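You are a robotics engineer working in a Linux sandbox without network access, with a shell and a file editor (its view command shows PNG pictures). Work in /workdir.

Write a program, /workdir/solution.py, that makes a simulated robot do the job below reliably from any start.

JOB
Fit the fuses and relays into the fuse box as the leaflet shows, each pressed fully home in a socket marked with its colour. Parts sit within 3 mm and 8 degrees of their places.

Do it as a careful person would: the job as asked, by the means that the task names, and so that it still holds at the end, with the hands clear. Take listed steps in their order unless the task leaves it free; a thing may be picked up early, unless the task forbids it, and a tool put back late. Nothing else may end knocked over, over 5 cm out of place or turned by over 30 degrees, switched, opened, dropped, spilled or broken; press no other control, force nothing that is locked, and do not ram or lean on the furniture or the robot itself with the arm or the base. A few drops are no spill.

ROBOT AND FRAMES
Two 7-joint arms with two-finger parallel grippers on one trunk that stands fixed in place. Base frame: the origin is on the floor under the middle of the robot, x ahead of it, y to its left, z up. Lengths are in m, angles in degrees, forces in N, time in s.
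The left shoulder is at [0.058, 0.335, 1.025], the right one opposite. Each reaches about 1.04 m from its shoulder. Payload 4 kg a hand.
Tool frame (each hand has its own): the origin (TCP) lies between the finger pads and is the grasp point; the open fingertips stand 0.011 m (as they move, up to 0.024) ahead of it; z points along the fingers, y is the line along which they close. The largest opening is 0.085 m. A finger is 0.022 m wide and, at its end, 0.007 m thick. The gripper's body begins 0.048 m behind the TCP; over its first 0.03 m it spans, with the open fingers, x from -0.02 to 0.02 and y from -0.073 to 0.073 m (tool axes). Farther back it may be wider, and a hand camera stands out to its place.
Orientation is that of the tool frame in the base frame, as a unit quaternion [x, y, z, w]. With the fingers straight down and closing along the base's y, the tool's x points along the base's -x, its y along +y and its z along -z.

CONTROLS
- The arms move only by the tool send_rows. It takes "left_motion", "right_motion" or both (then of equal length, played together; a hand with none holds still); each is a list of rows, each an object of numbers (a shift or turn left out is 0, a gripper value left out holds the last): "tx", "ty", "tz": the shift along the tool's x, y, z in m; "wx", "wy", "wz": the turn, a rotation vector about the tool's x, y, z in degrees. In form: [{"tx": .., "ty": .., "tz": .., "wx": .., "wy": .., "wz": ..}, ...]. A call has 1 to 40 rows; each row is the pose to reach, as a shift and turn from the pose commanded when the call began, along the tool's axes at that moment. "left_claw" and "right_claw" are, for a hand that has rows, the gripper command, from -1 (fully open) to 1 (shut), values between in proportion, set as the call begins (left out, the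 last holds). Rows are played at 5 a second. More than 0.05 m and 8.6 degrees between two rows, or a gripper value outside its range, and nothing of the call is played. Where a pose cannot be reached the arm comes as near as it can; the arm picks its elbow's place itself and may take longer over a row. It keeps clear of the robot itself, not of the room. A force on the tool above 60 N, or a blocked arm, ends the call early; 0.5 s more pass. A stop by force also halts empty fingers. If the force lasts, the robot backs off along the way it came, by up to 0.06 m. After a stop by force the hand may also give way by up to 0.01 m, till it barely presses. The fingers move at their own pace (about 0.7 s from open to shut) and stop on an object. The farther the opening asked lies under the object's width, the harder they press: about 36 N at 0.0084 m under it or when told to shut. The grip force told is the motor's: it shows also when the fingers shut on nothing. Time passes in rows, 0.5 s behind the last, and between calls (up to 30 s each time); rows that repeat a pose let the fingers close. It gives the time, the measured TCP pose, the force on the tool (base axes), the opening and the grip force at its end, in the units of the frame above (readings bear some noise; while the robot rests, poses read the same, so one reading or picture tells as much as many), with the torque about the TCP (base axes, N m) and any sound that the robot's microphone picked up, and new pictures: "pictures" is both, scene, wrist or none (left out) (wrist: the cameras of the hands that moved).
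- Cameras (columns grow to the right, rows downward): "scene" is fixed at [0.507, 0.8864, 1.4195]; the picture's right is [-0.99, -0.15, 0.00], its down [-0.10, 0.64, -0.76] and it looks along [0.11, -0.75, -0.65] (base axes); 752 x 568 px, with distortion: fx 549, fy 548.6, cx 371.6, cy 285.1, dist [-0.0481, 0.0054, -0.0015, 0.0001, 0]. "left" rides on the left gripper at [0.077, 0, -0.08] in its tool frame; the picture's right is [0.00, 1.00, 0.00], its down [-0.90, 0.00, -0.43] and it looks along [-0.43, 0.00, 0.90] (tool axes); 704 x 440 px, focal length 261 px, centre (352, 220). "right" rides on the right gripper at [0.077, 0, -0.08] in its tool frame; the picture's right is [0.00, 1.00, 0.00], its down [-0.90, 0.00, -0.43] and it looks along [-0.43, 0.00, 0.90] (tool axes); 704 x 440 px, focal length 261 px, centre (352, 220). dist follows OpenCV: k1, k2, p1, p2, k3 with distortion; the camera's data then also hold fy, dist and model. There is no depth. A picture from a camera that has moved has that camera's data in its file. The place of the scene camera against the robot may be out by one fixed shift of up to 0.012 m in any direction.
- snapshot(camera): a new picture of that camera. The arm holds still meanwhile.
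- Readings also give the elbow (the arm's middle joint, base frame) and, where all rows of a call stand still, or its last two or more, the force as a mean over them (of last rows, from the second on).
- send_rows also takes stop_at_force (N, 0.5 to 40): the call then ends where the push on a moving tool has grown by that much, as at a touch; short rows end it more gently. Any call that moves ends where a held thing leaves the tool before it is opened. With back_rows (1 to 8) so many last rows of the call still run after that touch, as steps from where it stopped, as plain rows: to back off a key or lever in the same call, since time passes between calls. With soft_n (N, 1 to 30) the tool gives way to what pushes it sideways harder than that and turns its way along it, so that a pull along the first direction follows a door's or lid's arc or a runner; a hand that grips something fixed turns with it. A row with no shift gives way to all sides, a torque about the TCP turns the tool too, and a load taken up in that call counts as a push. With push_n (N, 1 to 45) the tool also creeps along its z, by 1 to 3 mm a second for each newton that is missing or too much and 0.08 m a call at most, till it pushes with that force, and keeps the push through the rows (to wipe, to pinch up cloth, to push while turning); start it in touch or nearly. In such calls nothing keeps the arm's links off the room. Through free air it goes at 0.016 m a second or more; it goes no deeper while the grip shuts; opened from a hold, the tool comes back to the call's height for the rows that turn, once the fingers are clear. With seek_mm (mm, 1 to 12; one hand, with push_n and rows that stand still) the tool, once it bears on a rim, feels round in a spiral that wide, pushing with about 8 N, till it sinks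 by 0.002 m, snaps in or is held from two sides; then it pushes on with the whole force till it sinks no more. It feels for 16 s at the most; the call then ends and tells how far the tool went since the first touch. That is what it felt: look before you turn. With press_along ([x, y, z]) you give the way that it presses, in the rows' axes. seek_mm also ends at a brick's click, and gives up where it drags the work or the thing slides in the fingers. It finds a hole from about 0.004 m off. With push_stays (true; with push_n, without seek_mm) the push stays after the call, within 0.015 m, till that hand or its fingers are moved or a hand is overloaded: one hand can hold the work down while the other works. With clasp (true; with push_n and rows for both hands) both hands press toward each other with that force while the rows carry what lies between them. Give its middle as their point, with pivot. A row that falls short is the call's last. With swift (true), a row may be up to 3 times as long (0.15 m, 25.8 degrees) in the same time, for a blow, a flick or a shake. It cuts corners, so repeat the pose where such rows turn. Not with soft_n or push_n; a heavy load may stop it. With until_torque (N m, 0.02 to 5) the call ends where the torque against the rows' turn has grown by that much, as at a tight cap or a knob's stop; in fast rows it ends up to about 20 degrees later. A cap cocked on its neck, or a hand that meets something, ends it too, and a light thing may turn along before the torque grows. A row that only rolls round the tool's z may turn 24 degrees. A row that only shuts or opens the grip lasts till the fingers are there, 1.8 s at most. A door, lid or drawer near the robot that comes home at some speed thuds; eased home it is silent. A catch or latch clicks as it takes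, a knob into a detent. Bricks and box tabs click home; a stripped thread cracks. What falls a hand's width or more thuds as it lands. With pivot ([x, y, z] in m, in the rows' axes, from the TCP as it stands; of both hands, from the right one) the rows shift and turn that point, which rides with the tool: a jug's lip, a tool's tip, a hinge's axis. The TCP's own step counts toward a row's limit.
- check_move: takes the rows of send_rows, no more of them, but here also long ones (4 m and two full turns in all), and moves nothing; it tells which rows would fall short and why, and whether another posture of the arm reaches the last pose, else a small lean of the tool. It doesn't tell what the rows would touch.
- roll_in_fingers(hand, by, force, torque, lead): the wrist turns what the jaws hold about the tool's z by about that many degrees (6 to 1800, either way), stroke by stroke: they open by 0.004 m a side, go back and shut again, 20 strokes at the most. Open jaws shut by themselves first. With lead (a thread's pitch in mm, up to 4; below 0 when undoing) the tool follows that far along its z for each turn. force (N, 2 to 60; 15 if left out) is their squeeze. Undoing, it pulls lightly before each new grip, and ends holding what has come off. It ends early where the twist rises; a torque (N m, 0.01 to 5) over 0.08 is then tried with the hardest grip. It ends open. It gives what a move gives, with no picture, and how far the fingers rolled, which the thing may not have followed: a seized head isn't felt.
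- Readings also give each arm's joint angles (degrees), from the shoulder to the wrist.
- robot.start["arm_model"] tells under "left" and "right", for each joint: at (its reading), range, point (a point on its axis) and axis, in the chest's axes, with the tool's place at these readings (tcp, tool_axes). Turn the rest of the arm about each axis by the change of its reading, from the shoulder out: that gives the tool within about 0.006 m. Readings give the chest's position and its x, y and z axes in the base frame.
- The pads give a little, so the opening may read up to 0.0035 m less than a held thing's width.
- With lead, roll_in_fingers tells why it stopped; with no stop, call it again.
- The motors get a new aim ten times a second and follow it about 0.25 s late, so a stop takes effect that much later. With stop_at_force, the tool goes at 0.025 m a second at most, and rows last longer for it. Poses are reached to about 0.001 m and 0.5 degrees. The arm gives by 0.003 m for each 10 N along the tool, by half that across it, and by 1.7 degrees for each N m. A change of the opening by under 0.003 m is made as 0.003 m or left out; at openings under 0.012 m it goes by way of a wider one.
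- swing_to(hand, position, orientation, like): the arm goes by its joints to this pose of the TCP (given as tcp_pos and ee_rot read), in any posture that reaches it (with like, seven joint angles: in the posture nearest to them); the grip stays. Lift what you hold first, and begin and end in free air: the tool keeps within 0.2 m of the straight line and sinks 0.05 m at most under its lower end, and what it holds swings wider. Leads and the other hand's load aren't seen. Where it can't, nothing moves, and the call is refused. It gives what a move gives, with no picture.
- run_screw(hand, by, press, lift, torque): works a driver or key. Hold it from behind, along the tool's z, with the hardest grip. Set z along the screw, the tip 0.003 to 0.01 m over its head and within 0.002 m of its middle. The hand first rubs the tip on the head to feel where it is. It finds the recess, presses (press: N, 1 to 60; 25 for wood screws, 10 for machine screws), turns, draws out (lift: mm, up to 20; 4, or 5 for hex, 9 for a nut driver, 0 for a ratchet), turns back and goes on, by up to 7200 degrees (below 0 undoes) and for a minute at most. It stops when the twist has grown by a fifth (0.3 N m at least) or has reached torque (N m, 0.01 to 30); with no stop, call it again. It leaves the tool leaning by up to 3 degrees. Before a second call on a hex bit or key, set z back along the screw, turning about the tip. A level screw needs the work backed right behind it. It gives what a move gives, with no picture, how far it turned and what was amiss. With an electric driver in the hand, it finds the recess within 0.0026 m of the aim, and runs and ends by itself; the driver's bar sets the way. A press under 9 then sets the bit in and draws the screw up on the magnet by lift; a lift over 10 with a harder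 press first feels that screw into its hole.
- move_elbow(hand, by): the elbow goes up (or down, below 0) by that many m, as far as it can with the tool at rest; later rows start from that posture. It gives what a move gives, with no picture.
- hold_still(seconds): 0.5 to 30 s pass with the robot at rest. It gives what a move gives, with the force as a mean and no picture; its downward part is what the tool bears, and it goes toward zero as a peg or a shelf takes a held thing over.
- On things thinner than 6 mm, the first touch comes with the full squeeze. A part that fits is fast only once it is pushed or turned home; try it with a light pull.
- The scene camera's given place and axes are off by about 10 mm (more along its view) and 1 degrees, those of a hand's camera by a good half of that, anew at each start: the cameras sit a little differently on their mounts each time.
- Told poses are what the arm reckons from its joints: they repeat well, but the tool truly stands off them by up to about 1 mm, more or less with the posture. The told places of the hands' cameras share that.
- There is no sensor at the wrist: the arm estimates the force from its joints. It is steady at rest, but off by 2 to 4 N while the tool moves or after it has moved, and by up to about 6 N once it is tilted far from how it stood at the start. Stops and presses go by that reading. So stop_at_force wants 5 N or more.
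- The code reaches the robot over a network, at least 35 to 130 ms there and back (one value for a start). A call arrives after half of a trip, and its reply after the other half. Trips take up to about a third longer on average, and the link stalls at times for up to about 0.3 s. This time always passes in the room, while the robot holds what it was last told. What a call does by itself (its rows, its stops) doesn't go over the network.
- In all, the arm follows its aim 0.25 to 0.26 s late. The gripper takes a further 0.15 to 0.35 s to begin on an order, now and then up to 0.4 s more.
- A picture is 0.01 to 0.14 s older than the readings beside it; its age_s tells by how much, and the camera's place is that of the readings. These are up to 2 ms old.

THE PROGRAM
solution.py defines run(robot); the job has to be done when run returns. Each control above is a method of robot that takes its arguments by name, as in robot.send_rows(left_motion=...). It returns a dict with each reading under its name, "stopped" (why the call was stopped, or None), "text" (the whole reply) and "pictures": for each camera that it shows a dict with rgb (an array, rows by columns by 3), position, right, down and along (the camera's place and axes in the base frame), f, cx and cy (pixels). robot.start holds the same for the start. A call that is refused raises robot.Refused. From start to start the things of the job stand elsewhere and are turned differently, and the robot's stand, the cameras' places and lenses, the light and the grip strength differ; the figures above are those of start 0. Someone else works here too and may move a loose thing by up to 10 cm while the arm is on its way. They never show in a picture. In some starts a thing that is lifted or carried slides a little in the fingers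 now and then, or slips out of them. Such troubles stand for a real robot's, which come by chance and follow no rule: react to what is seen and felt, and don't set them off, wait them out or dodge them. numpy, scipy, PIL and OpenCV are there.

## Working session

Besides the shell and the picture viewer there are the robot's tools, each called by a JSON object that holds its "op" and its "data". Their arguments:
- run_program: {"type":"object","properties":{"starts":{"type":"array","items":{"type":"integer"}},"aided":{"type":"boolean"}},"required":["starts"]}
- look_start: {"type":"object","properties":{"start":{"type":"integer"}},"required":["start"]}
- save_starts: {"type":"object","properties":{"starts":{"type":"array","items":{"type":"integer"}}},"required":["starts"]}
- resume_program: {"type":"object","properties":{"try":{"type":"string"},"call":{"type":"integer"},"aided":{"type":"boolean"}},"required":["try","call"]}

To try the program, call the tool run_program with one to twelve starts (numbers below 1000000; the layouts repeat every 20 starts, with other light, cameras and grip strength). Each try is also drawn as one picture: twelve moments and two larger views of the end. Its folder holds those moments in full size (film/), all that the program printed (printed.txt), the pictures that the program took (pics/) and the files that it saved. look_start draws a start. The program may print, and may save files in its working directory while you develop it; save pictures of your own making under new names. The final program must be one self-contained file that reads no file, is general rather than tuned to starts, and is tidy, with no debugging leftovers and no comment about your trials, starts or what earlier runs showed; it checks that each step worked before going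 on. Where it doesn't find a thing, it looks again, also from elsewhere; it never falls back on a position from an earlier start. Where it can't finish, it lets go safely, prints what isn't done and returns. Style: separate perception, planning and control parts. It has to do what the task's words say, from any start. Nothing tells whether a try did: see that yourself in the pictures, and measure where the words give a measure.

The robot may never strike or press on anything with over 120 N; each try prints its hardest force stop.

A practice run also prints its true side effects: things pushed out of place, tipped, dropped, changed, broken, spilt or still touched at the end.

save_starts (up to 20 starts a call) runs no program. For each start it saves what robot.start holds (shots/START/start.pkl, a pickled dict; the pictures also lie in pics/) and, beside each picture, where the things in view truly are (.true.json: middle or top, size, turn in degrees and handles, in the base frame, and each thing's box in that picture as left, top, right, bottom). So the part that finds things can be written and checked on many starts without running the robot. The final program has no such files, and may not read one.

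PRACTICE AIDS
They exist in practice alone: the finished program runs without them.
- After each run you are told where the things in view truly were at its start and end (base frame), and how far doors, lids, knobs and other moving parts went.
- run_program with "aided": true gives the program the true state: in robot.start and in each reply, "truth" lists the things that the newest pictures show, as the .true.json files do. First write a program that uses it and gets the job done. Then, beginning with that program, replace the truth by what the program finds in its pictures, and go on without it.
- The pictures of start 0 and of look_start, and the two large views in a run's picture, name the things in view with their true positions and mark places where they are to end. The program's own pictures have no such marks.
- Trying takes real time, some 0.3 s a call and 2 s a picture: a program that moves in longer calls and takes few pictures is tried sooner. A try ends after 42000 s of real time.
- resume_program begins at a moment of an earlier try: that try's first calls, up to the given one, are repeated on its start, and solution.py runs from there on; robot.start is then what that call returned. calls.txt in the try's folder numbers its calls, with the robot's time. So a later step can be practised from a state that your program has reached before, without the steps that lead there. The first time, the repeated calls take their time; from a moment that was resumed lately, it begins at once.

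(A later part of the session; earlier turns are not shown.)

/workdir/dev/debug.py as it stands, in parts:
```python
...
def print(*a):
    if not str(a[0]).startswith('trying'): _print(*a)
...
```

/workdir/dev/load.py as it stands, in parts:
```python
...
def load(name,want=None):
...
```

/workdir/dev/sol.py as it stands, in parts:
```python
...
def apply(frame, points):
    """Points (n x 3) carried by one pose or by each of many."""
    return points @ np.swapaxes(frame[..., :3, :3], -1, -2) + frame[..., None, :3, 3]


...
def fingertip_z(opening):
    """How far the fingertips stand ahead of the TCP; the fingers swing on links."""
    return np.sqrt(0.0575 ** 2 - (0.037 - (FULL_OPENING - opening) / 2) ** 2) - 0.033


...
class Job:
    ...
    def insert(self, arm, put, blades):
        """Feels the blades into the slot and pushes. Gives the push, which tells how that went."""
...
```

{"op": "run_program", "data": {"starts": [0,1,2,4,8,9,11,13,14,15], "aided": true}}

```text
start 0: the program ran to its end; ended at 2546 s after 1822 calls; force stops 0; side effects: none; picture: runs/033_start0/film.png
truly, at the start (base frame, m): ten amp fuse middle [0.557, 0.112, 0.748], turned -102.0 degrees; fifteen amp fuse middle [0.713, 0.551, 0.743], turned 63.0 degrees; five amp fuse middle [0.714, 0.503, 0.743], turned -132.0 degrees; twenty amp fuse middle [0.815, 0.402, 0.748], turned 110.0 degrees; thirty amp fuse middle [0.689, 0.314, 0.748], turned 10.0 degrees; fifteen amp fuse middle [0.758, 0.232, 0.748], turned 116.0 degrees; ten amp fuse middle [0.805, 0.36, 0.748], turned 27.0 degrees; thirty amp fuse middle [0.613, 0.45, 0.748], turned 115.0 degrees; five amp fuse middle [0.635, 0.382, 0.748], turned 97.0 degrees; twenty amp fuse middle [0.788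, 0.266, 0.748], turned 76.0 degrees; large forty amp fuse middle [0.732, -0.172, 0.749], turned -31.0 degrees; large sixty amp fuse middle [0.51, -0.2, 0.744], turned -11.0 degrees; large fifty amp fuse middle [0.798, -0.147, 0.749], turned 149.0 degrees; large forty amp fuse middle [0.65, -0.275, 0.749], turned 77.0 degrees; horn relay middle [0.562, -0.14, 0.759], turned -167.0 degrees; fan relay middle [0.746, -0.279, 0.759], turned 166.0 degrees
truly, at the end (base frame, m): ten amp fuse middle [0.568, 0.114, 0.748], turned 179.0 degrees; fifteen amp fuse middle [0.689, 0.169, 0.796], turned 91.0 degrees; five amp fuse middle [0.779, 0.437, 0.751], turned 178.0 degrees; twenty amp fuse middle [0.571, 0.291, 0.748], turned 178.0 degrees; thirty amp fuse middle [0.695, 0.301, 0.757], turned 178.0 degrees; fifteen amp fuse middle [0.754, 0.218, 0.751], turned 178.0 degrees; ten amp fuse middle [0.689, 0.142, 0.797], turned 91.0 degrees; thirty amp fuse middle [0.574, 0.187, 0.748], turned 178.0 degrees; five amp fuse middle [0.646, 0.374, 0.749], turned 178.0 degrees; large forty amp fuse middle [0.733, -0.171, 0.753], turned 178.0 degrees; large sixty amp fuse middle [0.51, -0.2, 0.744], turned -11.0 degrees; large fifty amp fuse middle [0.773, -0.149, 0.753], turned 178.0 degrees; horn relay middle [0.569, -0.136, 0.76], turned 178.0 degrees; fog relay middle [0.576, -0.295, 0.76], turned 178.0 degrees; pump relay middle [0.571, 0.042, 0.759], turned 178.0 degrees; fuse box middle [0.695, 0.069, 0.774], turned -90.0 degrees
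cycles 175 events f1.1 f0.7 f0.7 S2.2 f1.5
calls 1822 cpu 429 wall 2713 hitches 19

start 1: the program ran to its end; ended at 2308 s after 1698 calls; force stops 0; side effects: none; picture: runs/033_start1/film.png
truly, at the start (base frame, m): ten amp fuse middle [0.643, 0.338, 0.748], turned -1.0 degrees; fifteen amp fuse middle [0.703, 0.265, 0.748], turned -45.0 degrees; five amp fuse middle [0.778, 0.343, 0.748], turned 11.0 degrees; twenty amp fuse middle [0.702, 0.215, 0.748], turned -170.0 degrees; thirty amp fuse middle [0.571, 0.126, 0.748], turned -65.0 degrees; fifteen amp fuse middle [0.685, 0.31, 0.748], turned -177.0 degrees; ten amp fuse middle [0.584, 0.337, 0.748], turned 13.0 degrees; thirty amp fuse middle [0.57, 0.085, 0.748], turned 142.0 degrees; five amp fuse middle [0.691, 0.146, 0.748], turned 71.0 degrees; twenty amp fuse middle [0.625, 0.191, 0.748], turned 106.0 degrees; large forty amp fuse middle [0.526, -0.067, 0.755], turned 0.0 degrees; large sixty amp fuse middle [0.638, -0.42, 0.749], turned 145.0 degrees; large fifty amp fuse middle [0.793, -0.2, 0.749], turned 34.0 degrees; large forty amp fuse middle [0.653, -0.36, 0.749], turned -37.0 degrees; horn relay middle [0.556, -0.244, 0.759], turned -3.0 degrees; fan relay middle [0.722, -0.327, 0.759], turned -111.0 degrees
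truly, at the end (base frame, m): ten amp fuse middle [0.69, 0.046, 0.798], turned 89.0 degrees; fifteen amp fuse middle [0.797, 0.287, 0.753], turned -90.0 degrees; five amp fuse middle [0.689, -0.006, 0.797], turned 89.0 degrees; twenty amp fuse middle [0.689, -0.032, 0.797], turned 89.0 degrees; thirty amp fuse middle [0.69, 0.02, 0.797], turned 89.0 degrees; ten amp fuse middle [0.594, 0.34, 0.753], turned -89.0 degrees; thirty amp fuse middle [0.571, 0.136, 0.752], turned -90.0 degrees; five amp fuse middle [0.572, 0.051, 0.751], turned -90.0 degrees; twenty amp fuse middle [0.633, 0.194, 0.752], turned -91.0 degrees; large forty amp fuse middle [0.51, -0.066, 0.744], turned 180.0 degrees; large sixty amp fuse middle [0.639, -0.417, 0.75], turned -91.0 degrees; large fifty amp fuse middle [0.796, -0.199, 0.751], turned -90.0 degrees; large forty amp fuse middle [0.654, -0.358, 0.75], turned -90.0 degrees; horn relay middle [0.581, -0.22, 0.761], turned -90.0 degrees; fan relay middle [0.724, -0.326, 0.76], turned -90.0 degrees; fog relay middle [0.64, -0.303, 0.76], turned -90.0 degrees
cycles 209 events S2.2 f0.5 f2.7
calls 1698 cpu 355 wall 2494 hitches 7

start 2: the program ran to its end; ended at 2593 s after 1876 calls; force stops 0; side effects: none; picture: runs/033_start2/film.png
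truly, at the start (base frame, m): ten amp fuse middle [0.64, 0.371, 0.748], turned 165.0 degrees; fifteen amp fuse middle [0.518, 0.103, 0.743], turned -165.0 degrees; five amp fuse middle [0.694, 0.261, 0.748], turned -135.0 degrees; twenty amp fuse middle [0.513, 0.061, 0.743], turned -170.0 degrees; thirty amp fuse middle [0.642, 0.283, 0.748], turned -144.0 degrees; fifteen amp fuse middle [0.797, 0.364, 0.748], turned -114.0 degrees; ten amp fuse middle [0.683, 0.303, 0.748], turned 169.0 degrees; thirty amp fuse middle [0.809, 0.091, 0.748], turned 103.0 degrees; five amp fuse middle [0.73, 0.419, 0.748], turned 27.0 degrees; twenty amp fuse middle [0.656, 0.196, 0.748], turned 171.0 degrees; large forty amp fuse middle [0.776, -0.251, 0.749], turned 21.0 degrees; large sixty amp fuse middle [0.806, -0.053, 0.749], turned -5.0 degrees; large fifty amp fuse middle [0.558, -0.303, 0.749], turned 107.0 degrees; large forty amp fuse middle [0.728, -0.148, 0.749], turned -86.0 degrees; horn relay middle [0.632, -0.374, 0.759], turned 42.0 degrees; fan relay middle [0.742, -0.298, 0.759], turned 153.0 degrees
truly, at the end (base frame, m): ten amp fuse middle [0.737, 0.104, 0.799], turned 86.0 degrees; five amp fuse middle [0.734, 0.052, 0.799], turned 86.0 degrees; twenty amp fuse middle [0.732, 0.026, 0.799], turned 86.0 degrees; thirty amp fuse middle [0.735, 0.078, 0.799], turned 86.0 degrees; fifteen amp fuse middle [0.657, 0.198, 0.751], turned 1.0 degrees; ten amp fuse middle [0.633, 0.335, 0.755], turned -1.0 degrees; five amp fuse middle [0.818, 0.405, 0.749], turned -179.0 degrees; twenty amp fuse middle [0.813, 0.193, 0.749], turned -179.0 degrees; large forty amp fuse middle [0.798, -0.258, 0.751], turned 1.0 degrees; large fifty amp fuse middle [0.606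, -0.242, 0.761], turned 1.0 degrees; large forty amp fuse middle [0.745, -0.136, 0.752], turned 0.0 degrees; horn relay middle [0.667, -0.379, 0.766], turned -82.0 degrees; fan relay middle [0.794, -0.324, 0.765], turned -38.0 degrees; fog relay middle [0.775, -0.352, 0.761], turned 72.0 degrees; pump relay middle [0.67, -0.16, 0.762], turned -179.0 degrees
cycles 254 events f0.8 f2.7
calls 1876 cpu 436 wall 2758 hitches 7

start 4: the program ran to its end; ended at 1926 s after 1451 calls; force stops 1, the hardest at 453 N; side effects: none; picture: runs/033_start4/film.png
truly, at the start (base frame, m): ten amp fuse middle [0.775, 0.292, 0.748], turned 159.0 degrees; fifteen amp fuse middle [0.557, 0.323, 0.748], turned 163.0 degrees; five amp fuse middle [0.557, 0.019, 0.748], turned 135.0 degrees; twenty amp fuse middle [0.793, 0.329, 0.748], turned 72.0 degrees; thirty amp fuse middle [0.785, 0.203, 0.748], turned -139.0 degrees; fifteen amp fuse middle [0.553, 0.062, 0.748], turned 67.0 degrees; ten amp fuse middle [0.707, 0.372, 0.748], turned 113.0 degrees; thirty amp fuse middle [0.758, 0.259, 0.748], turned 6.0 degrees; five amp fuse middle [0.686, 0.166, 0.748], turned -142.0 degrees; twenty amp fuse middle [0.545, 0.25, 0.748], turned 150.0 degrees; large forty amp fuse middle [0.698, -0.189, 0.749], turned -84.0 degrees; large sixty amp fuse middle [0.798, -0.252, 0.749], turned 134.0 degrees; large fifty amp fuse middle [0.641, -0.405, 0.749], turned 166.0 degrees; large forty amp fuse middle [0.573, -0.319, 0.749], turned 6.0 degrees; horn relay middle [0.793, -0.328, 0.759], turned -135.0 degrees; fan relay middle [0.748, -0.208, 0.759], turned -26.0 degrees
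truly, at the end (base frame, m): ten amp fuse middle [0.777, 0.292, 0.753], turned -91.0 degrees; fifteen amp fuse middle [0.558, 0.323, 0.753], turned -91.0 degrees; five amp fuse middle [0.685, -0.009, 0.797], turned -90.0 degrees; twenty amp fuse middle [0.685, -0.035, 0.797], turned 89.0 degrees; thirty amp fuse middle [0.786, 0.202, 0.752], turned -91.0 degrees; ten amp fuse middle [0.708, 0.371, 0.753], turned -91.0 degrees; large forty amp fuse middle [0.698, -0.189, 0.751], turned -90.0 degrees; large sixty amp fuse middle [0.798, -0.252, 0.751], turned -91.0 degrees; large fifty amp fuse middle [0.641, -0.405, 0.75], turned -91.0 degrees; large forty amp fuse middle [0.573, -0.32, 0.75], turned -89.0 degrees; horn relay middle [0.793, -0.328, 0.76], turned -90.0 degrees; fan relay middle [0.748, -0.208, 0.761], turned -90.0 degrees; fog relay middle [0.722, -0.273, 0.761], turned 44.0 degrees; pump relay middle [0.648, -0.342, 0.76], turned -90.0 degrees
cycles 102 events f1.8 S1.0 f1.0
calls 1451 cpu 475 wall 2151 hitches 9

start 8: the program ran to its end; ended at 3285 s after 2193 calls; force stops 0; side effects: none; picture: runs/033_start8/film.png
truly, at the start (base frame, m): ten amp fuse middle [0.564, 0.467, 0.748], turned -90.0 degrees; fifteen amp fuse middle [0.793, 0.394, 0.748], turned 91.0 degrees; five amp fuse middle [0.824, 0.303, 0.748], turned -12.0 degrees; twenty amp fuse middle [0.785, 0.329, 0.748], turned -93.0 degrees; thirty amp fuse middle [0.556, 0.317, 0.748], turned -108.0 degrees; fifteen amp fuse middle [0.57, 0.423, 0.748], turned 115.0 degrees; ten amp fuse middle [0.668, 0.571, 0.748], turned -1.0 degrees; thirty amp fuse middle [0.626, 0.507, 0.748], turned -150.0 degrees; five amp fuse middle [0.752, 0.419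, 0.748], turned -38.0 degrees; twenty amp fuse middle [0.787, 0.448, 0.748], turned 3.0 degrees; large forty amp fuse middle [0.766, -0.072, 0.749], turned -72.0 degrees; large sixty amp fuse middle [0.558, 0.251, 0.749], turned 160.0 degrees; large fifty amp fuse middle [0.753, -0.135, 0.749], turned -49.0 degrees; large forty amp fuse middle [0.559, 0.061, 0.749], turned 70.0 degrees; horn relay middle [0.728, -0.022, 0.759], turned 84.0 degrees; fan relay middle [0.816, -0.059, 0.759], turned -73.0 degrees
truly, at the end (base frame, m): ten amp fuse middle [0.684, 0.244, 0.794], turned 90.0 degrees; fifteen amp fuse middle [0.638, 0.244, 0.794], turned 91.0 degrees; five amp fuse middle [0.639, 0.218, 0.794], turned 90.0 degrees; twenty amp fuse middle [0.638, 0.192, 0.794], turned 90.0 degrees; thirty amp fuse middle [0.684, 0.218, 0.794], turned 90.0 degrees; fifteen amp fuse middle [0.685, 0.27, 0.794], turned 90.0 degrees; ten amp fuse middle [0.639, 0.27, 0.794], turned 90.0 degrees; thirty amp fuse middle [0.639, 0.166, 0.794], turned 90.0 degrees; five amp fuse middle [0.685, 0.192, 0.794], turned 89.0 degrees; twenty amp fuse middle [0.684, 0.166, 0.794], turned 89.0 degrees; large sixty amp fuse middle [0.559, 0.251, 0.749], turned 160.0 degrees; large forty amp fuse middle [0.559, 0.061, 0.749], turned 70.0 degrees; fan relay middle [0.816, -0.059, 0.759], turned -72.0 degrees; pump relay middle [0.561, -0.057, 0.759], turned 18.0 degrees; fuse box middle [0.69, 0.17, 0.771], turned -90.0 degrees; fuse pan middle [0.7, 0.17, 0.749], turned -90.0 degrees
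cycles 464 events f0.8 S1.1 f0.9 f2.6
calls 2193 cpu 145 wall 3121 hitches 4

start 9: the program ran to its end; ended at 3159 s after 2074 calls; force stops 0; side effects: none; picture: runs/033_start9/film.png
truly, at the start (base frame, m): ten amp fuse middle [0.56, 0.354, 0.748], turned 154.0 degrees; fifteen amp fuse middle [0.689, 0.46, 0.748], turned -64.0 degrees; five amp fuse middle [0.787, 0.48, 0.748], turned -117.0 degrees; twenty amp fuse middle [0.504, 0.452, 0.743], turned 0.0 degrees; thirty amp fuse middle [0.549, 0.456, 0.748], turned -50.0 degrees; fifteen amp fuse middle [0.801, 0.379, 0.748], turned 56.0 degrees; ten amp fuse middle [0.758, 0.285, 0.748], turned 143.0 degrees; thirty amp fuse middle [0.569, 0.247, 0.748], turned 119.0 degrees; five amp fuse middle [0.639, 0.283, 0.748], turned -139.0 degrees; twenty amp fuse middle [0.793, 0.314, 0.748], turned 53.0 degrees; large forty amp fuse middle [0.745, -0.134, 0.749], turned 164.0 degrees; large sixty amp fuse middle [0.512, -0.071, 0.744], turned -98.0 degrees; large fifty amp fuse middle [0.634, -0.277, 0.749], turned 171.0 degrees; large forty amp fuse middle [0.72, -0.214, 0.749], turned -93.0 degrees; horn relay middle [0.81, -0.122, 0.759], turned 159.0 degrees; fan relay middle [0.563, -0.2, 0.759], turned -121.0 degrees
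truly, at the end (base frame, m): ten amp fuse middle [0.685, 0.194, 0.794], turned 90.0 degrees; fifteen amp fuse middle [0.638, 0.194, 0.794], turned -91.0 degrees; five amp fuse middle [0.639, 0.168, 0.794], turned 90.0 degrees; twenty amp fuse middle [0.684, 0.116, 0.794], turned 89.0 degrees; thirty amp fuse middle [0.639, 0.116, 0.794], turned 90.0 degrees; fifteen amp fuse middle [0.684, 0.22, 0.794], turned 90.0 degrees; ten amp fuse middle [0.639, 0.22, 0.794], turned 90.0 degrees; thirty amp fuse middle [0.685, 0.168, 0.794], turned 90.0 degrees; five amp fuse middle [0.685, 0.142, 0.794], turned 92.0 degrees; twenty amp fuse middle [0.638, 0.142, 0.794], turned 90.0 degrees; large sixty amp fuse middle [0.512, -0.071, 0.744], turned -98.0 degrees; large fifty amp fuse middle [0.634, -0.277, 0.749], turned 171.0 degrees; horn relay middle [0.81, -0.122, 0.759], turned 159.0 degrees; fan relay middle [0.563, -0.2, 0.759], turned -121.0 degrees; fog relay middle [0.638, -0.076, 0.759], turned 91.0 degrees; fuse box middle [0.69, 0.12, 0.771], turned -90.0 degrees
cycles 463 events f1.1 f1.5
calls 2074 cpu 96 wall 2948 hitches 2

start 11: the program ran to its end; ended at 3135 s after 2101 calls; force stops 0; side effects: none; picture: runs/033_start11/film.png
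truly, at the start (base frame, m): ten amp fuse middle [0.609, 0.182, 0.748], turned 5.0 degrees; fifteen amp fuse middle [0.623, 0.415, 0.748], turned 148.0 degrees; five amp fuse middle [0.821, 0.458, 0.748], turned 33.0 degrees; twenty amp fuse middle [0.656, 0.519, 0.748], turned -73.0 degrees; thirty amp fuse middle [0.709, 0.583, 0.743], turned 133.0 degrees; fifteen amp fuse middle [0.607, 0.271, 0.748], turned 126.0 degrees; ten amp fuse middle [0.569, 0.212, 0.743], turned 69.0 degrees; thirty amp fuse middle [0.744, 0.303, 0.748], turned 152.0 degrees; five amp fuse middle [0.758, 0.555, 0.743], turned 98.0 degrees; twenty amp fuse middle [0.691, 0.363, 0.748], turned -52.0 degrees; large forty amp fuse middle [0.691, -0.055, 0.749], turned 97.0 degrees; large sixty amp fuse middle [0.815, -0.18, 0.749], turned 174.0 degrees; large fifty amp fuse middle [0.701, -0.254, 0.749], turned 154.0 degrees; large forty amp fuse middle [0.618, -0.039, 0.749], turned 174.0 degrees; horn relay middle [0.565, -0.014, 0.754], turned -107.0 degrees; fan relay middle [0.6, -0.169, 0.759], turned 108.0 degrees
truly, at the end (base frame, m): ten amp fuse middle [0.739, 0.192, 0.797], turned 89.0 degrees; fifteen amp fuse middle [0.74, 0.218, 0.797], turned 90.0 degrees; five amp fuse middle [0.739, 0.14, 0.797], turned 90.0 degrees; twenty amp fuse middle [0.739, 0.114, 0.797], turned 89.0 degrees; thirty amp fuse middle [0.692, 0.114, 0.797], turned 90.0 degrees; fifteen amp fuse middle [0.622, 0.193, 0.751], turned -91.0 degrees; ten amp fuse middle [0.694, 0.218, 0.797], turned 90.0 degrees; thirty amp fuse middle [0.739, 0.166, 0.797], turned 90.0 degrees; twenty amp fuse middle [0.693, 0.14, 0.797], turned 90.0 degrees; large forty amp fuse middle [0.694, -0.056, 0.751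], turned -91.0 degrees; large fifty amp fuse middle [0.702, -0.255, 0.75], turned -92.0 degrees; large forty amp fuse middle [0.621, -0.04, 0.751], turned -92.0 degrees; horn relay middle [0.565, -0.014, 0.754], turned -86.0 degrees; fan relay middle [0.601, -0.169, 0.76], turned -91.0 degrees; fog relay middle [0.689, -0.151, 0.76], turned -91.0 degrees; pump relay middle [0.846, -0.098, 0.76], turned -91.0 degrees
cycles 425 events f1.3 f0.8 f2.6 f2.2 f1.3
calls 2101 cpu 196 wall 3029 hitches 10

start 13: the program ran to its end; ended at 2683 s after 1942 calls; force stops 0; side effects: pump relay on the floor; picture: runs/033_start13/film.png
truly, at the start (base frame, m): ten amp fuse middle [0.629, 0.058, 0.748], turned -169.0 degrees; fifteen amp fuse middle [0.702, 0.088, 0.748], turned 179.0 degrees; five amp fuse middle [0.56, 0.209, 0.748], turned -158.0 degrees; twenty amp fuse middle [0.582, 0.123, 0.748], turned 16.0 degrees; thirty amp fuse middle [0.638, 0.237, 0.748], turned -31.0 degrees; fifteen amp fuse middle [0.813, 0.028, 0.748], turned 103.0 degrees; ten amp fuse middle [0.735, 0.276, 0.748], turned 80.0 degrees; thirty amp fuse middle [0.504, 0.112, 0.743], turned 75.0 degrees; five amp fuse middle [0.821, 0.163, 0.748], turned 36.0 degrees; twenty amp fuse middle [0.755, 0.244, 0.748], turned 99.0 degrees; large forty amp fuse middle [0.761, -0.428, 0.749], turned -124.0 degrees; large sixty amp fuse middle [0.726, -0.435, 0.749], turned -99.0 degrees; large fifty amp fuse middle [0.641, -0.426, 0.749], turned -138.0 degrees; large forty amp fuse middle [0.781, -0.606, 0.744], turned -96.0 degrees; horn relay middle [0.76, -0.334, 0.759], turned 75.0 degrees; fan relay middle [0.561, -0.454, 0.759], turned 42.0 degrees
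truly, at the end (base frame, m): ten amp fuse middle [0.635, 0.085, 0.751], turned -1.0 degrees; fifteen amp fuse middle [0.694, -0.023, 0.797], turned 89.0 degrees; five amp fuse middle [0.57, 0.236, 0.752], turned 0.0 degrees; twenty amp fuse middle [0.694, -0.127, 0.797], turned -90.0 degrees; thirty amp fuse middle [0.694, -0.075, 0.797], turned 90.0 degrees; fifteen amp fuse middle [0.794, 0.159, 0.749], turned 0.0 degrees; ten amp fuse middle [0.694, -0.049, 0.797], turned 90.0 degrees; five amp fuse middle [0.693, -0.101, 0.797], turned 89.0 degrees; twenty amp fuse middle [0.758, 0.258, 0.75], turned 0.0 degrees; large forty amp fuse middle [0.766, -0.425, 0.751], turned -1.0 degrees; large sixty amp fuse middle [0.73, -0.431, 0.752], turned -1.0 degrees; large fifty amp fuse middle [0.642, -0.413, 0.76], turned 49.0 degrees; large forty amp fuse middle [0.781, -0.606, 0.744], turned -96.0 degrees; horn relay middle [0.774, -0.335, 0.761], turned -1.0 degrees; fan relay middle [0.563, -0.431, 0.766], turned 25.0 degrees; fog relay middle [0.666, -0.29, 0.762], turned 9.0 degrees
cycles 312 events f0.7 f2.1 f0.3 f0.7
calls 1942 cpu 339 wall 2825 hitches 8

start 14: the program ran to its end; ended at 3109 s after 2061 calls; force stops 0; side effects: none; picture: runs/033_start14/film.png
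truly, at the start (base frame, m): ten amp fuse middle [0.76, 0.133, 0.748], turned 2.0 degrees; fifteen amp fuse middle [0.688, 0.159, 0.748], turned 155.0 degrees; five amp fuse middle [0.563, 0.057, 0.748], turned 32.0 degrees; twenty amp fuse middle [0.766, 0.198, 0.748], turned -163.0 degrees; thirty amp fuse middle [0.513, 0.014, 0.743], turned 68.0 degrees; fifteen amp fuse middle [0.779, 0.326, 0.748], turned 24.0 degrees; ten amp fuse middle [0.739, 0.422, 0.743], turned 19.0 degrees; thirty amp fuse middle [0.707, 0.213, 0.748], turned 4.0 degrees; five amp fuse middle [0.549, 0.374, 0.748], turned -21.0 degrees; twenty amp fuse middle [0.592, 0.374, 0.748], turned -174.0 degrees; large forty amp fuse middle [0.759, -0.308, 0.749], turned 162.0 degrees; large sixty amp fuse middle [0.68, -0.432, 0.749], turned 176.0 degrees; large fifty amp fuse middle [0.748, -0.205, 0.749], turned -139.0 degrees; large forty amp fuse middle [0.549, -0.051, 0.749], turned 86.0 degrees; horn relay middle [0.562, -0.261, 0.759], turned 91.0 degrees; fan relay middle [0.645, -0.303, 0.759], turned 107.0 degrees
truly, at the end (base frame, m): ten amp fuse middle [0.639, 0.07, 0.794], turned 90.0 degrees; fifteen amp fuse middle [0.639, 0.044, 0.794], turned 89.0 degrees; five amp fuse middle [0.684, -0.008, 0.794], turned 90.0 degrees; twenty amp fuse middle [0.684, -0.034, 0.794], turned 90.0 degrees; thirty amp fuse middle [0.638, -0.034, 0.794], turned -90.0 degrees; fifteen amp fuse middle [0.685, 0.07, 0.794], turned 90.0 degrees; ten amp fuse middle [0.684, 0.044, 0.794], turned 90.0 degrees; thirty amp fuse middle [0.685, 0.018, 0.794], turned 90.0 degrees; five amp fuse middle [0.639, 0.018, 0.794], turned 90.0 degrees; twenty amp fuse middle [0.638, -0.008, 0.794],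 turned 91.0 degrees; large sixty amp fuse middle [0.68, -0.432, 0.749], turned 180.0 degrees; large fifty amp fuse middle [0.748, -0.205, 0.749], turned -138.0 degrees; large forty amp fuse middle [0.549, -0.051, 0.749], turned 86.0 degrees; horn relay middle [0.562, -0.261, 0.759], turned 90.0 degrees; fan relay middle [0.645, -0.303, 0.759], turned 106.0 degrees; fog relay middle [0.561, -0.134, 0.759], turned -49.0 degrees
cycles 480 events
calls 2061 cpu 80 wall 2890 hitches 0

start 15: the program ran to its end; ended at 3123 s after 2123 calls; force stops 0; side effects: blade fuse on the floor; picture: runs/033_start15/film.png
truly, at the start (base frame, m): ten amp fuse middle [0.58, 0.552, 0.743], turned 101.0 degrees; fifteen amp fuse middle [0.773, 0.457, 0.748], turned -48.0 degrees; five amp fuse middle [0.569, 0.346, 0.748], turned -19.0 degrees; twenty amp fuse middle [0.571, 0.485, 0.748], turned -170.0 degrees; thirty amp fuse middle [0.576, 0.287, 0.748], turned -80.0 degrees; fifteen amp fuse middle [0.545, 0.513, 0.748], turned 173.0 degrees; ten amp fuse middle [0.629, 0.328, 0.748], turned -98.0 degrees; thirty amp fuse middle [0.703, 0.488, 0.748], turned -160.0 degrees; five amp fuse middle [0.55, 0.47, 0.748], turned -176.0 degrees; twenty amp fuse middle [0.787, 0.428, 0.748], turned -55.0 degrees; large forty amp fuse middle [0.641, -0.274, 0.749], turned 107.0 degrees; large sixty amp fuse middle [0.556, -0.155, 0.749], turned -125.0 degrees; large fifty amp fuse middle [0.79, -0.118, 0.749], turned -67.0 degrees; large forty amp fuse middle [0.511, -0.048, 0.744], turned -174.0 degrees; horn relay middle [0.736, -0.082, 0.759], turned 38.0 degrees; fan relay middle [0.74, -0.172, 0.759], turned 76.0 degrees
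truly, at the end (base frame, m): ten amp fuse middle [0.684, 0.194, 0.794], turned 90.0 degrees; fifteen amp fuse middle [0.684, 0.22, 0.794], turned 90.0 degrees; five amp fuse middle [0.684, 0.142, 0.794], turned 91.0 degrees; twenty amp fuse middle [0.638, 0.142, 0.794], turned 89.0 degrees; fifteen amp fuse middle [0.638, 0.194, 0.794], turned 90.0 degrees; ten amp fuse middle [0.638, 0.22, 0.794], turned 90.0 degrees; thirty amp fuse middle [0.564, 0.307, 0.748], turned 134.0 degrees; five amp fuse middle [0.638, 0.168, 0.794], turned 91.0 degrees; twenty amp fuse middle [0.684, 0.116, 0.794], turned 90.0 degrees; large forty amp fuse middle [0.641, -0.274, 0.749], turned 107.0 degrees; large forty amp fuse middle [0.511, -0.048, 0.744], turned -174.0 degrees; fan relay middle [0.74, -0.172, 0.759], turned 75.0 degrees; fog relay middle [0.549, 0.164, 0.759], turned 101.0 degrees; fuse box middle [0.69, 0.12, 0.771], turned -90.0 degrees; fuse pan middle [0.7, 0.12, 0.749], turned -90.0 degrees; fuse leaflet middle [1.023, 0.051, 0.873], turned -81.0 degrees
cycles 419 events f1.4 S0.9
calls 2123 cpu 203 wall 2941 hitches 3
```

```bash
cd /workdir && export OMP_NUM_THREADS=1 OPENBLAS_NUM_THREADS=1 && cat > dev/pst.py <<'EOF'
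import pickle,glob,sys,numpy as np
sys.path.insert(0,'/workdir/dev')
C=[];T=[]
for d in sorted(glob.glob('/workdir/runs/%s_start*'%sys.argv[1])):
    f=glob.glob(d+'/**/log.pkl',recursive=True)[0]
    L=pickle.load(open(f,'rb')); last=None
    for l in L:
        if l.get('tag')=='touch': last=l; l['run']=d[-7:]; T.append(l)
        if l.get('tag')=='cycle': l['run']=d.split('start')[1]; l['grip']=last['grip']; l['place']=last['place']; C.append(l)
pickle.dump((C,T),open('/workdir/dev/cache/pinch%s.pkl'%sys.argv[1],'wb'))
print(len(C),'cycles')
for c in C:
    if c['bad']: print(c['run'],c['n'],'k',c['k'],c['hand'][0],'lean %.0f gap %.1f side %.1f along %.1f yaw %.1f roll %.1f pre %d shut %.1f w0 %.1f w %.1f g %.0f rise %.1f st %d'%tuple(c[k] for k in 'lean true_gap side along yaw roll pre shut w0 w g rise stage'.split()),c['colour'],(c['stopped'] or '')[:60])
def rate(name,f):
    v=sorted({f(c) for c in C})
    print(name,' | '.join('%s: %d/%d'%(x,sum(c['bad'] for c in C if f(c)==x),sum(f(c)==x for c in C)) for x in v))
rate('shut',lambda c:c['shut']); rate('pre',lambda c:c['pre']); rate('both',lambda c:(c['shut'],c['pre'])); rate('gap',lambda c:round(c['true_gap']*2)/2); rate('lean',lambda c:round(c['lean'])); rate('k',lambda c:c['k'])
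rate('|side|',lambda c:int(abs(c['side'])/0.4)); rate('|yaw|',lambda c:int(abs(c['yaw'])/0.5)); rate('along',lambda c:int(np.floor(c['along']/0.5))); rate('hand',lambda c:c['hand'])
g=np.array([t['gap'] for t in T]); print('touch gap',np.percentile(g,[0,5,25,50,75,95,100]).round(2))
for s in sorted({c['shut'] for c in C}): print(s,'g',np.percentile([c['g'] for c in C if c['shut']==s],[1,10,50,90]).round(1),'w',np.percentile([c['w'] for c in C if c['shut']==s],[1,10,50,90,99]).round(2))
EOF
python3 dev/pst.py 033
```

```text
3303 cycles
0 196 k 2 l lean 60 gap 1.1 side 0.8 along -0.9 yaw -1.6 roll 0.5 pre 23 shut 15.0 w0 23.1 w 19.0 g 21 rise 1.2 st 2 yellow 
0 240 k 6 l lean 60 gap 0.7 side -0.4 along -0.7 yaw -0.1 roll 0.0 pre 23 shut 17.7 w0 23.1 w 17.3 g 0 rise 3.1 st 2 yellow 
0 543 k 6 l lean 53 gap 0.7 side -0.9 along 0.6 yaw -0.7 roll 0.1 pre 27 shut 15.0 w0 27.2 w 15.3 g 0 rise -0.1 st 2 red 
0 1020 k 8 r lean 56 gap 2.2 side 0.7 along -0.2 yaw 1.9 roll -0.3 pre 27 shut 17.7 w0 27.2 w 19.0 g 3 rise 0.8 st 2 green stopped in row 3 (right hand): the held thing left the tool;
0 1508 k 4 l lean 62 gap 1.5 side -0.3 along -0.7 yaw 1.6 roll 0.1 pre 27 shut 17.7 w0 26.5 w 17.7 g 0 rise -0.2 st 2 yellow 
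1 863 k 9 l lean 60 gap 2.2 side -0.3 along 0.8 yaw 0.3 roll -0.4 pre 27 shut 17.7 w0 27.2 w 21.2 g 2 rise 0.2 st 2 blue stopped in row 3 (left hand): the held thing left the tool; 
1 996 k 1 l lean 60 gap 0.5 side 0.1 along 0.4 yaw 0.4 roll 0.3 pre 27 shut 15.0 w0 27.2 w 15.1 g 0 rise 5.0 st 2 blue 
1 1493 k 4 l lean 58 gap 2.7 side 0.9 along -0.9 yaw -1.0 roll -0.5 pre 27 shut 17.7 w0 27.2 w 18.4 g 4 rise 0.1 st 2 blue 
11 562 k 11 l lean 60 gap 1.3 side -0.5 along -0.9 yaw 0.3 roll 0.3 pre 27 shut 15.0 w0 26.7 w 16.1 g 0 rise 0.1 st 2 green 
11 1543 k 10 l lean 60 gap 0.8 side 0.4 along -0.8 yaw -0.0 roll -0.0 pre 27 shut 17.7 w0 27.3 w 17.0 g 0 rise 4.3 st 2 tan 
11 1782 k 3 l lean 48 gap 2.6 side -1.2 along 0.1 yaw -1.9 roll 0.2 pre 27 shut 15.0 w0 26.4 w 14.3 g 0 rise 0.1 st 2 blue 
11 1818 k 2 l lean 49 gap 2.2 side -1.2 along -0.9 yaw 0.3 roll -0.2 pre 21 shut 17.7 w0 21.1 w 18.0 g 0 rise 0.0 st 2 blue 
11 1923 k 10 l lean 62 gap 1.3 side -0.7 along -0.5 yaw 0.4 roll -0.1 pre 27 shut 17.7 w0 27.6 w 17.7 g 0 rise 0.1 st 2 red 
13 185 k 4 r lean 60 gap 0.7 side 0.8 along -0.7 yaw 1.6 roll 0.5 pre 27 shut 17.7 w0 27.3 w 19.2 g 17 rise 1.3 st 2 yellow 
13 562 k 11 l lean 48 gap 2.1 side -0.6 along -1.0 yaw -0.2 roll 0.1 pre 27 shut 15.0 w0 27.3 w 15.3 g 0 rise 0.1 st 2 green 
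13 1049 k 0 r lean 54 gap 0.3 side 0.4 along -0.7 yaw -1.8 roll 0.0 pre 27 shut 15.0 w0 27.6 w 19.2 g 18 rise 1.3 st 2 green 
13 1184 k 5 r lean 60 gap 0.7 side 1.1 along -0.8 yaw 0.3 roll -0.0 pre 23 shut 15.0 w0 23.1 w 15.3 g 0 rise 4.6 st 2 green 
15 548 k 0 l lean 60 gap 1.4 side 0.8 along -0.3 yaw 0.5 roll -0.1 pre 27 shut 15.0 w0 27.2 w 15.2 g 0 rise -0.5 st 2 green 
15 1146 k 9 l lean 48 gap 0.9 side -1.0 along 0.0 yaw -1.2 roll -0.2 pre 23 shut 17.7 w0 23.2 w 23.6 g 2 rise 0.1 st 2 green stopped in row 3 (left hand): the held thing left the tool; 
2 920 k 2 l lean 60 gap 0.8 side 1.2 along 0.8 yaw 1.4 roll 0.1 pre 27 shut 15.0 w0 27.2 w 13.6 g 0 rise 6.0 st 2 blue 
2 1559 k 10 l lean 42 gap 2.7 side -0.4 along -1.0 yaw -0.9 roll 0.1 pre 23 shut 17.7 w0 22.8 w 18.1 g 0 rise 0.1 st 2 tan 
4 393 k 7 l lean 60 gap 1.8 side 0.0 along -0.6 yaw 0.9 roll -0.5 pre 27 shut 17.7 w0 27.2 w 17.2 g 0 rise -0.2 st 2 tan 
4 514 k 3 l lean 60 gap 1.0 side 0.0 along -0.6 yaw -0.9 roll -0.0 pre 27 shut 17.7 w0 27.2 w 23.6 g 0 rise 49.7 st 2 green stopped in row 1 (left hand): the force on the tool passed i
4 1038 k 5 r lean 57 gap 1.0 side 0.2 along -0.0 yaw 1.2 roll 0.2 pre 21 shut 17.7 w0 21.2 w 18.4 g 3 rise 0.1 st 2 yellow 
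8 505 k 9 l lean 54 gap 0.8 side 0.8 along -0.9 yaw -0.2 roll -0.3 pre 23 shut 17.7 w0 23.1 w 17.2 g 0 rise 0.0 st 2 green 
8 547 k 4 l lean 54 gap 1.1 side 0.7 along -0.3 yaw -0.5 roll 0.1 pre 21 shut 15.0 w0 21.1 w 12.5 g 0 rise 0.2 st 2 green stopped in row 3 (left hand): the held thing left the tool; 
8 1638 k 6 l lean 60 gap 0.9 side 0.2 along -0.4 yaw 2.0 roll -0.0 pre 27 shut 17.7 w0 27.1 w 20.5 g 19 rise -0.2 st 2 tan 
8 2105 k 9 l lean 60 gap 2.6 side -1.0 along -0.4 yaw 1.5 roll 0.2 pre 21 shut 17.7 w0 21.1 w 17.2 g 0 rise -0.1 st 2 red 
9 157 k 0 l lean 60 gap 1.1 side 1.2 along 0.1 yaw 0.4 roll 0.1 pre 27 shut 15.0 w0 27.2 w 19.2 g 19 rise 1.3 st 2 yellow 
9 1717 k 5 l lean 60 gap 1.5 side 0.9 along 0.4 yaw 1.8 roll -0.0 pre 27 shut 15.0 w0 27.2 w 15.2 g 0 rise -0.1 st 2 blue 
shut 15.0: 13/1668 | 17.7: 17/1635
pre 21: 4/842 | 23: 6/838 | 27: 20/1623
both (15.0, 21): 1/440 | (15.0, 23): 2/403 | (15.0, 27): 10/825 | (17.7, 21): 3/402 | (17.7, 23): 4/435 | (17.7, 27): 10/798
gap 0.0: 0/81 | 0.5: 6/443 | 1.0: 10/680 | 1.5: 5/836 | 2.0: 5/743 | 2.5: 4/405 | 3.0: 0/107 | 3.5: 0/8
lean 42: 1/11 | 48: 3/98 | 49: 1/3 | 52: 0/12 | 53: 1/7 | 54: 3/472 | 55: 0/12 | 56: 1/9 | 57: 1/18 | 58: 1/5 | 59: 0/12 | 60: 16/2520 | 61: 0/48 | 62: 2/52 | 64: 0/12 | 65: 0/12
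k 0: 3/289 | 1: 1/286 | 2: 3/285 | 3: 2/282 | 4: 4/280 | 5: 3/276 | 6: 3/273 | 7: 1/270 | 8: 1/269 | 9: 4/268 | 10: 3/264 | 11: 2/261
|side| 0: 7/1145 | 1: 10/1092 | 2: 13/1066
|yaw| 0: 12/813 | 1: 6/819 | 2: 3/824 | 3: 9/847
along -2: 16/855 | -1: 6/804 | 0: 5/848 | 1: 3/796
hand left: 25/3120 | right: 5/183
touch gap [-0.1  0.1  0.2  0.4  0.8  1.4  2.3]
15.0 g [16.4 17.2 18.4 23. ] w [19.  19.1 19.2 19.2 19.6]
17.7 g [ 3.1  7.5 17.4 18.6] w [18.83 19.1  19.2  19.2  19.5 ]
```

```bash
cd /workdir && export OMP_NUM_THREADS=1 OPENBLAS_NUM_THREADS=1 && cat > /tmp/g.py <<'EOF'
import sys; sys.path.insert(0,'/workdir/dev')
import pickle,numpy as np,collections,glob
from sol import *
C,T=pickle.load(open('/workdir/dev/cache/pinch033.pkl','rb'))
def corner(g):
    p=apply(g,np.array([[-11e-3,0,fingertip_z(0.019)],[11e-3,0,fingertip_z(0.019)]]))*1e3
    return tuple(np.round([p[0,0],p[0,2],np.degrees(np.arctan2(g[2,2],g[0,2]))],1))
real=lambda c:c['bad'] and not(c['g']>2.5 and 18.3<c['w']<21 and not c['stopped'])
cnt=collections.Counter(corner(c['grip']) for c in C); ev=collections.Counter(corner(c['grip']) for c in C if real(c))
for k,v in cnt.most_common(): print(k,v,ev[k], 'gap',np.round(np.median([t['gap'] for t in T if corner(t['grip'])==k]),2),np.round(np.median([t['planned'] for t in T if corner(t['grip'])==k]),2))
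# where did the fuse go
for d in sorted(glob.glob('/workdir/runs/033_start*')):
    L=pickle.load(open(glob.glob(d+'/**/log.pkl',recursive=True)[0],'rb'))
    for i,l in enumerate(L):
        if l.get('tag')=='cycle' and real(l):
            last=[x for x in L[:i] if 'call' in x][-1]['reply']; h=l['hand']; R_=Rotation.from_quat(last[h+'_ee_rot']).as_matrix(); tip=np.array(last[h+'_tcp_pos'])+R_@[-.011,0,.024]
            before=[x for x in L[:i] if x.get('call')=='snapshot'][-1]['reply'].get('truth'); after=[x for x in L[i:] if x.get('call')=='snapshot'][0]['reply'].get('truth')
            if i==0: print(before[0])
            get=lambda tr:[np.array(t['middle']) for t in tr if 'amp fuse' in t['name'] and 'large' not in t['name']]
            b,a=get(before),get(after); me=min(b,key=lambda p:np.linalg.norm(p-tip))
            new=[p for p in a if min(np.linalg.norm(p-q) for q in b)>0.004]
            ah=R_[:,2]*[1,1,0]; ah/=np.linalg.norm(ah); sd=np.cross([0,0,1],ah)
            print(d[-7:],l['n'],'gap %.1f rise %.1f'%(l['true_gap'],l['rise']),'still' if min(np.linalg.norm(me-q) for q in a)<0.004 else 'gone',[(np.array([(p-me)@ah,(p-me)@sd,(p-me)[2]])*1e3).round().tolist() for p in new][:3],last.get('heard'))
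EOF
python3 /tmp/g.py
```

```text
(np.float64(-0.3), np.float64(2.9), np.float64(30.0)) 2558 11 gap 0.5 0.51
(np.float64(-1.8), np.float64(3.0), np.float64(36.0)) 456 0 gap 0.3 0.32
(np.float64(-3.4), np.float64(2.9), np.float64(42.0)) 70 2 gap 0.15 0.18
(np.float64(-4.5), np.float64(5.5), np.float64(42.0)) 43 1 gap 0.3 -1.68
(np.float64(-1.6), np.float64(4.3), np.float64(36.0)) 36 0 gap 0.4 -0.81
(np.float64(-2.1), np.float64(6.0), np.float64(30.0)) 23 1 gap 0.2 -1.79
(np.float64(-2.1), np.float64(2.8), np.float64(42.0)) 21 1 gap 0.5 0.39
(np.float64(-5.1), np.float64(2.9), np.float64(36.0)) 15 2 gap 0.35 0.46
(np.float64(-1.2), np.float64(4.4), np.float64(30.0)) 12 0 gap 0.3 -0.71
(np.float64(-1.6), np.float64(5.2), np.float64(30.0)) 12 0 gap 0.2 -1.71
(np.float64(-1.3), np.float64(6.4), np.float64(30.0)) 12 0 gap 0.2 -2.17
(np.float64(-3.7), np.float64(2.5), np.float64(48.0)) 11 1 gap 0.1 -0.02
(np.float64(-4.3), np.float64(2.6), np.float64(30.0)) 10 1 gap 1.7 1.11
(np.float64(-3.4), np.float64(5.2), np.float64(36.0)) 6 0 gap 0.2 -2.05
(np.float64(-0.4), np.float64(4.9), np.float64(30.0)) 5 1 gap 0.3 -2.03
(np.float64(-3.2), np.float64(6.4), np.float64(36.0)) 5 0 gap 0.19 -1.32
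(np.float64(-7.0), np.float64(5.5), np.float64(48.0)) 4 1 gap 0.4 -2.06
(np.float64(-5.7), np.float64(6.8), np.float64(42.0)) 3 1 gap 0.3 -1.85
(np.float64(-4.5), np.float64(2.1), np.float64(36.0)) 1 0 gap 0.5 1.12Traceback (most recent call last):
  File "/tmp/g.py", line 20, in <module>
    b,a=get(before),get(after); me=min(b,key=lambda p:np.linalg.norm(p-tip))
        ~~~^^^^^^^^
  File "/tmp/g.py", line 19, in <lambda>
    get=lambda tr:[np.array(t['middle']) for t in tr if 'amp fuse' in t['name'] and 'large' not in t['name']]
                            ~^^^^^^^^^^
KeyError: 'middle'
```

```bash
cd /workdir && export OMP_NUM_THREADS=1 OPENBLAS_NUM_THREADS=1 && cat > /tmp/g2.py <<'EOF'
import sys; sys.path.insert(0,'/workdir/dev')
import pickle,numpy as np,collections,glob
from sol import *
C,T=pickle.load(open('/workdir/dev/cache/pinch033.pkl','rb'))
def corner(g):
    p=apply(g,np.array([[-11e-3,0,fingertip_z(0.019)],[11e-3,0,fingertip_z(0.019)]]))*1e3
    return tuple(np.round([p[0,0],p[0,2],np.degrees(np.arctan2(g[2,2],g[0,2]))],1).tolist())
real=lambda c:c['bad'] and not(c['g']>2.5 and 18.3<c['w']<21 and not c['stopped'])
for p,c in zip([None]+C,C):
    for k in('yaw','side','along','roll'): c['d'+k]=c[k]-(p[k] if c['k'] else 0)
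    if real(c): print(c['run'],c['n'],corner(c['grip']),'k%d gap %.1f pre %d dyaw %.1f dside %.1f along %.1f roll %.1f'%tuple(c[k] for k in 'k true_gap pre dyaw dside along roll'.split()),'prev g %.0f w %.1f'%(p['g'],p['w']))
e=np.array([c['true_gap']-c['gap'] for c in C]); print('gap error',np.percentile(e,[1,10,50,90,99]).round(2))
for d in sorted(glob.glob('/workdir/runs/033_start*')):
    L=pickle.load(open(glob.glob(d+'/**/log.pkl',recursive=True)[0],'rb'))
    for i,l in enumerate(L):
        if l.get('tag')=='cycle' and real(l):
            last=[x for x in L[:i] if 'call' in x][-1]['reply']; h=l['hand']; R_=Rotation.from_quat(last[h+'_ee_rot']).as_matrix(); tip=np.array(last[h+'_tcp_pos'])+R_@[-.011,0,.024]
            before=[x for x in L[:i] if x.get('call')=='snapshot'][-1]['reply'].get('truth'); after=[x for x in L[i:] if x.get('call')=='snapshot'][0]['reply'].get('truth')
            key=[k for k in before[0] if 'mid' in k or 'cent' in k or 'pos' in k][0]
            get=lambda tr:[np.array(t[key]) for t in tr if 'amp fuse' in t['name'] and 'large' not in t['name']]
            b,a=get(before),get(after); me=min(b,key=lambda p:np.linalg.norm(p-tip))
            new=[p for p in a if min(np.linalg.norm(p-q) for q in b)>0.004]
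            ah=R_[:,2]*[1,1,0]; ah/=np.linalg.norm(ah); sd=np.cross([0,0,1],ah)
            print(d[-7:],l['n'],'gap %.1f rise %.1f'%(l['true_gap'],l['rise']),'still' if min(np.linalg.norm(me-q) for q in a)<0.004 else 'gone',[(np.array([(p-me)@ah,(p-me)@sd,(p-me)[2]])*1e3).round().tolist() for p in new][:2],last.get('heard'))
print(before[0])
EOF
python3 /tmp/g2.py
```

```text
0 240 (-0.3, 2.9, 30.0) k6 gap 0.7 pre 23 dyaw -0.3 dside 0.7 along -0.7 roll 0.0 prev g 21 w 19.0
0 543 (-4.5, 5.5, 42.0) k6 gap 0.7 pre 27 dyaw 0.9 dside -0.5 along 0.6 roll 0.1 prev g 17 w 19.0
0 1020 (-2.1, 2.8, 42.0) k8 gap 2.2 pre 27 dyaw 2.8 dside 1.6 along -0.2 roll -0.3 prev g 17 w 19.0
0 1508 (-0.4, 4.9, 30.0) k4 gap 1.5 pre 27 dyaw 3.2 dside -0.2 along -0.7 roll 0.1 prev g 2 w 18.7
1 863 (-4.3, 2.6, 30.0) k9 gap 2.2 pre 27 dyaw 1.9 dside -0.5 along 0.8 roll -0.4 prev g 18 w 19.3
1 996 (-0.3, 2.9, 30.0) k1 gap 0.5 pre 27 dyaw -0.6 dside 0.0 along 0.4 roll 0.3 prev g 18 w 19.3
11 562 (-0.3, 2.9, 30.0) k11 gap 1.3 pre 27 dyaw 1.1 dside -1.4 along -0.9 roll 0.3 prev g 18 w 19.2
11 1543 (-0.3, 2.9, 30.0) k10 gap 0.8 pre 27 dyaw 0.0 dside 1.2 along -0.8 roll -0.0 prev g 18 w 19.2
11 1782 (-7.0, 5.5, 48.0) k3 gap 2.6 pre 27 dyaw -1.1 dside -0.3 along 0.1 roll 0.2 prev g 5 w 19.2
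11 1818 (-5.7, 6.8, 42.0) k2 gap 2.2 pre 21 dyaw 2.0 dside -1.7 along -0.9 roll -0.2 prev g 18 w 19.2
11 1923 (-2.1, 6.0, 30.0) k10 gap 1.3 pre 27 dyaw 1.8 dside -1.1 along -0.5 roll -0.1 prev g 4 w 19.2
13 562 (-3.4, 2.9, 42.0) k11 gap 2.1 pre 27 dyaw -0.0 dside -1.5 along -1.0 roll 0.1 prev g 17 w 19.2
13 1184 (-0.3, 2.9, 30.0) k5 gap 0.7 pre 23 dyaw 0.1 dside 0.3 along -0.8 roll -0.0 prev g 17 w 19.2
15 548 (-0.3, 2.9, 30.0) k0 gap 1.4 pre 27 dyaw 0.5 dside 0.8 along -0.3 roll -0.1 prev g 18 w 19.2
15 1146 (-3.4, 2.9, 42.0) k9 gap 0.9 pre 23 dyaw 0.6 dside -0.6 along 0.0 roll -0.2 prev g 2 w 18.8
2 920 (-0.3, 2.9, 30.0) k2 gap 0.8 pre 27 dyaw 2.1 dside 1.2 along 0.8 roll 0.1 prev g 20 w 19.2
2 1559 (-3.7, 2.5, 48.0) k10 gap 2.7 pre 23 dyaw 0.7 dside -1.0 along -1.0 roll 0.1 prev g 19 w 19.2
4 393 (-0.3, 2.9, 30.0) k7 gap 1.8 pre 27 dyaw -0.7 dside -0.7 along -0.6 roll -0.5 prev g 19 w 19.2
4 514 (-0.3, 2.9, 30.0) k3 gap 1.0 pre 27 dyaw -0.3 dside 0.4 along -0.6 roll -0.0 prev g 18 w 19.2
8 505 (-5.1, 2.9, 36.0) k9 gap 0.8 pre 23 dyaw -2.1 dside 1.8 along -0.9 roll -0.3 prev g 17 w 19.1
8 547 (-5.1, 2.9, 36.0) k4 gap 1.1 pre 21 dyaw 1.0 dside 1.2 along -0.3 roll 0.1 prev g 24 w 19.1
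8 2105 (-0.3, 2.9, 30.0) k9 gap 2.6 pre 21 dyaw 2.1 dside -0.4 along -0.4 roll 0.2 prev g 22 w 19.1
9 1717 (-0.3, 2.9, 30.0) k5 gap 1.5 pre 27 dyaw 0.1 dside 0.5 along 0.4 roll -0.0 prev g 19 w 19.2
gap error [-0.8  -0.42  0.11  0.64  1.05]
_start0 240 gap 0.7 rise 3.1 gone [[4.0, 115.0, 5.0], [-112.0, 20.0, 9.0]] None
_start0 543 gap 0.7 rise -0.1 gone [[17.0, 168.0, -9.0], [20.0, 26.0, 0.0]] None
_start0 1020 gap 2.2 rise 0.8 still [] None
_start0 1508 gap 1.5 rise -0.2 gone [[8.0, 1.0, 0.0], [146.0, -49.0, -9.0]] None
_start1 863 gap 2.2 rise 0.2 still [] None
_start1 996 gap 0.5 rise 5.0 gone [[-140.0, -217.0, 50.0], [63.0, -127.0, 4.0]] None
start11 562 gap 1.3 rise 0.1 gone [[7.0, 0.0, 0.0]] None
start11 1543 gap 0.8 rise 4.3 gone [[1.0, -1.0, -6.0]] None
start11 1782 gap 2.6 rise 0.1 still [] None
start11 1818 gap 2.2 rise 0.0 still [] None
start11 1923 gap 1.3 rise 0.1 still [] None
start13 562 gap 2.1 rise 0.1 gone [[4.0, 1.0, 0.0]] None
start13 1184 gap 0.7 rise 4.6 gone [[66.0, -7.0, 3.0], [124.0, -115.0, 49.0]] thud, thud, thud
start15 548 gap 1.4 rise -0.5 gone [[1115.0, -570.0, -745.0]] thud
start15 1146 gap 0.9 rise 0.1 still [] None
_start2 920 gap 0.8 rise 6.0 gone [[40.0, 172.0, 51.0], [-1.0, 1.0, -6.0]] thud
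_start2 1559 gap 2.7 rise 0.1 still [] None
_start4 393 gap 1.8 rise -0.2 gone [[19.0, 23.0, 0.0]] None
_start4 514 gap 1.0 rise 49.7 gone [[1.0, -0.0, 5.0], [-211.0, 62.0, 5.0]] None
_start8 505 gap 0.8 rise 0.0 gone [[4.0, -2.0, 0.0]] None
_start8 547 gap 1.1 rise 0.2 gone [[4.0, 0.0, 0.0]] None
_start8 2105 gap 2.6 rise -0.1 gone [[4.0, -0.0, 0.0]] None
_start9 1717 gap 1.5 rise -0.1 gone [[35.0, -5.0, 0.0]] None
{'name': 'ten amp fuse', 'centre': [0.685, 0.194, 0.794], 'size': [0.005, 0.019, 0.019], 'yaw': 90.0, 'tilt': 0, 'foot_top_z': [0.785, 0.804]}
```

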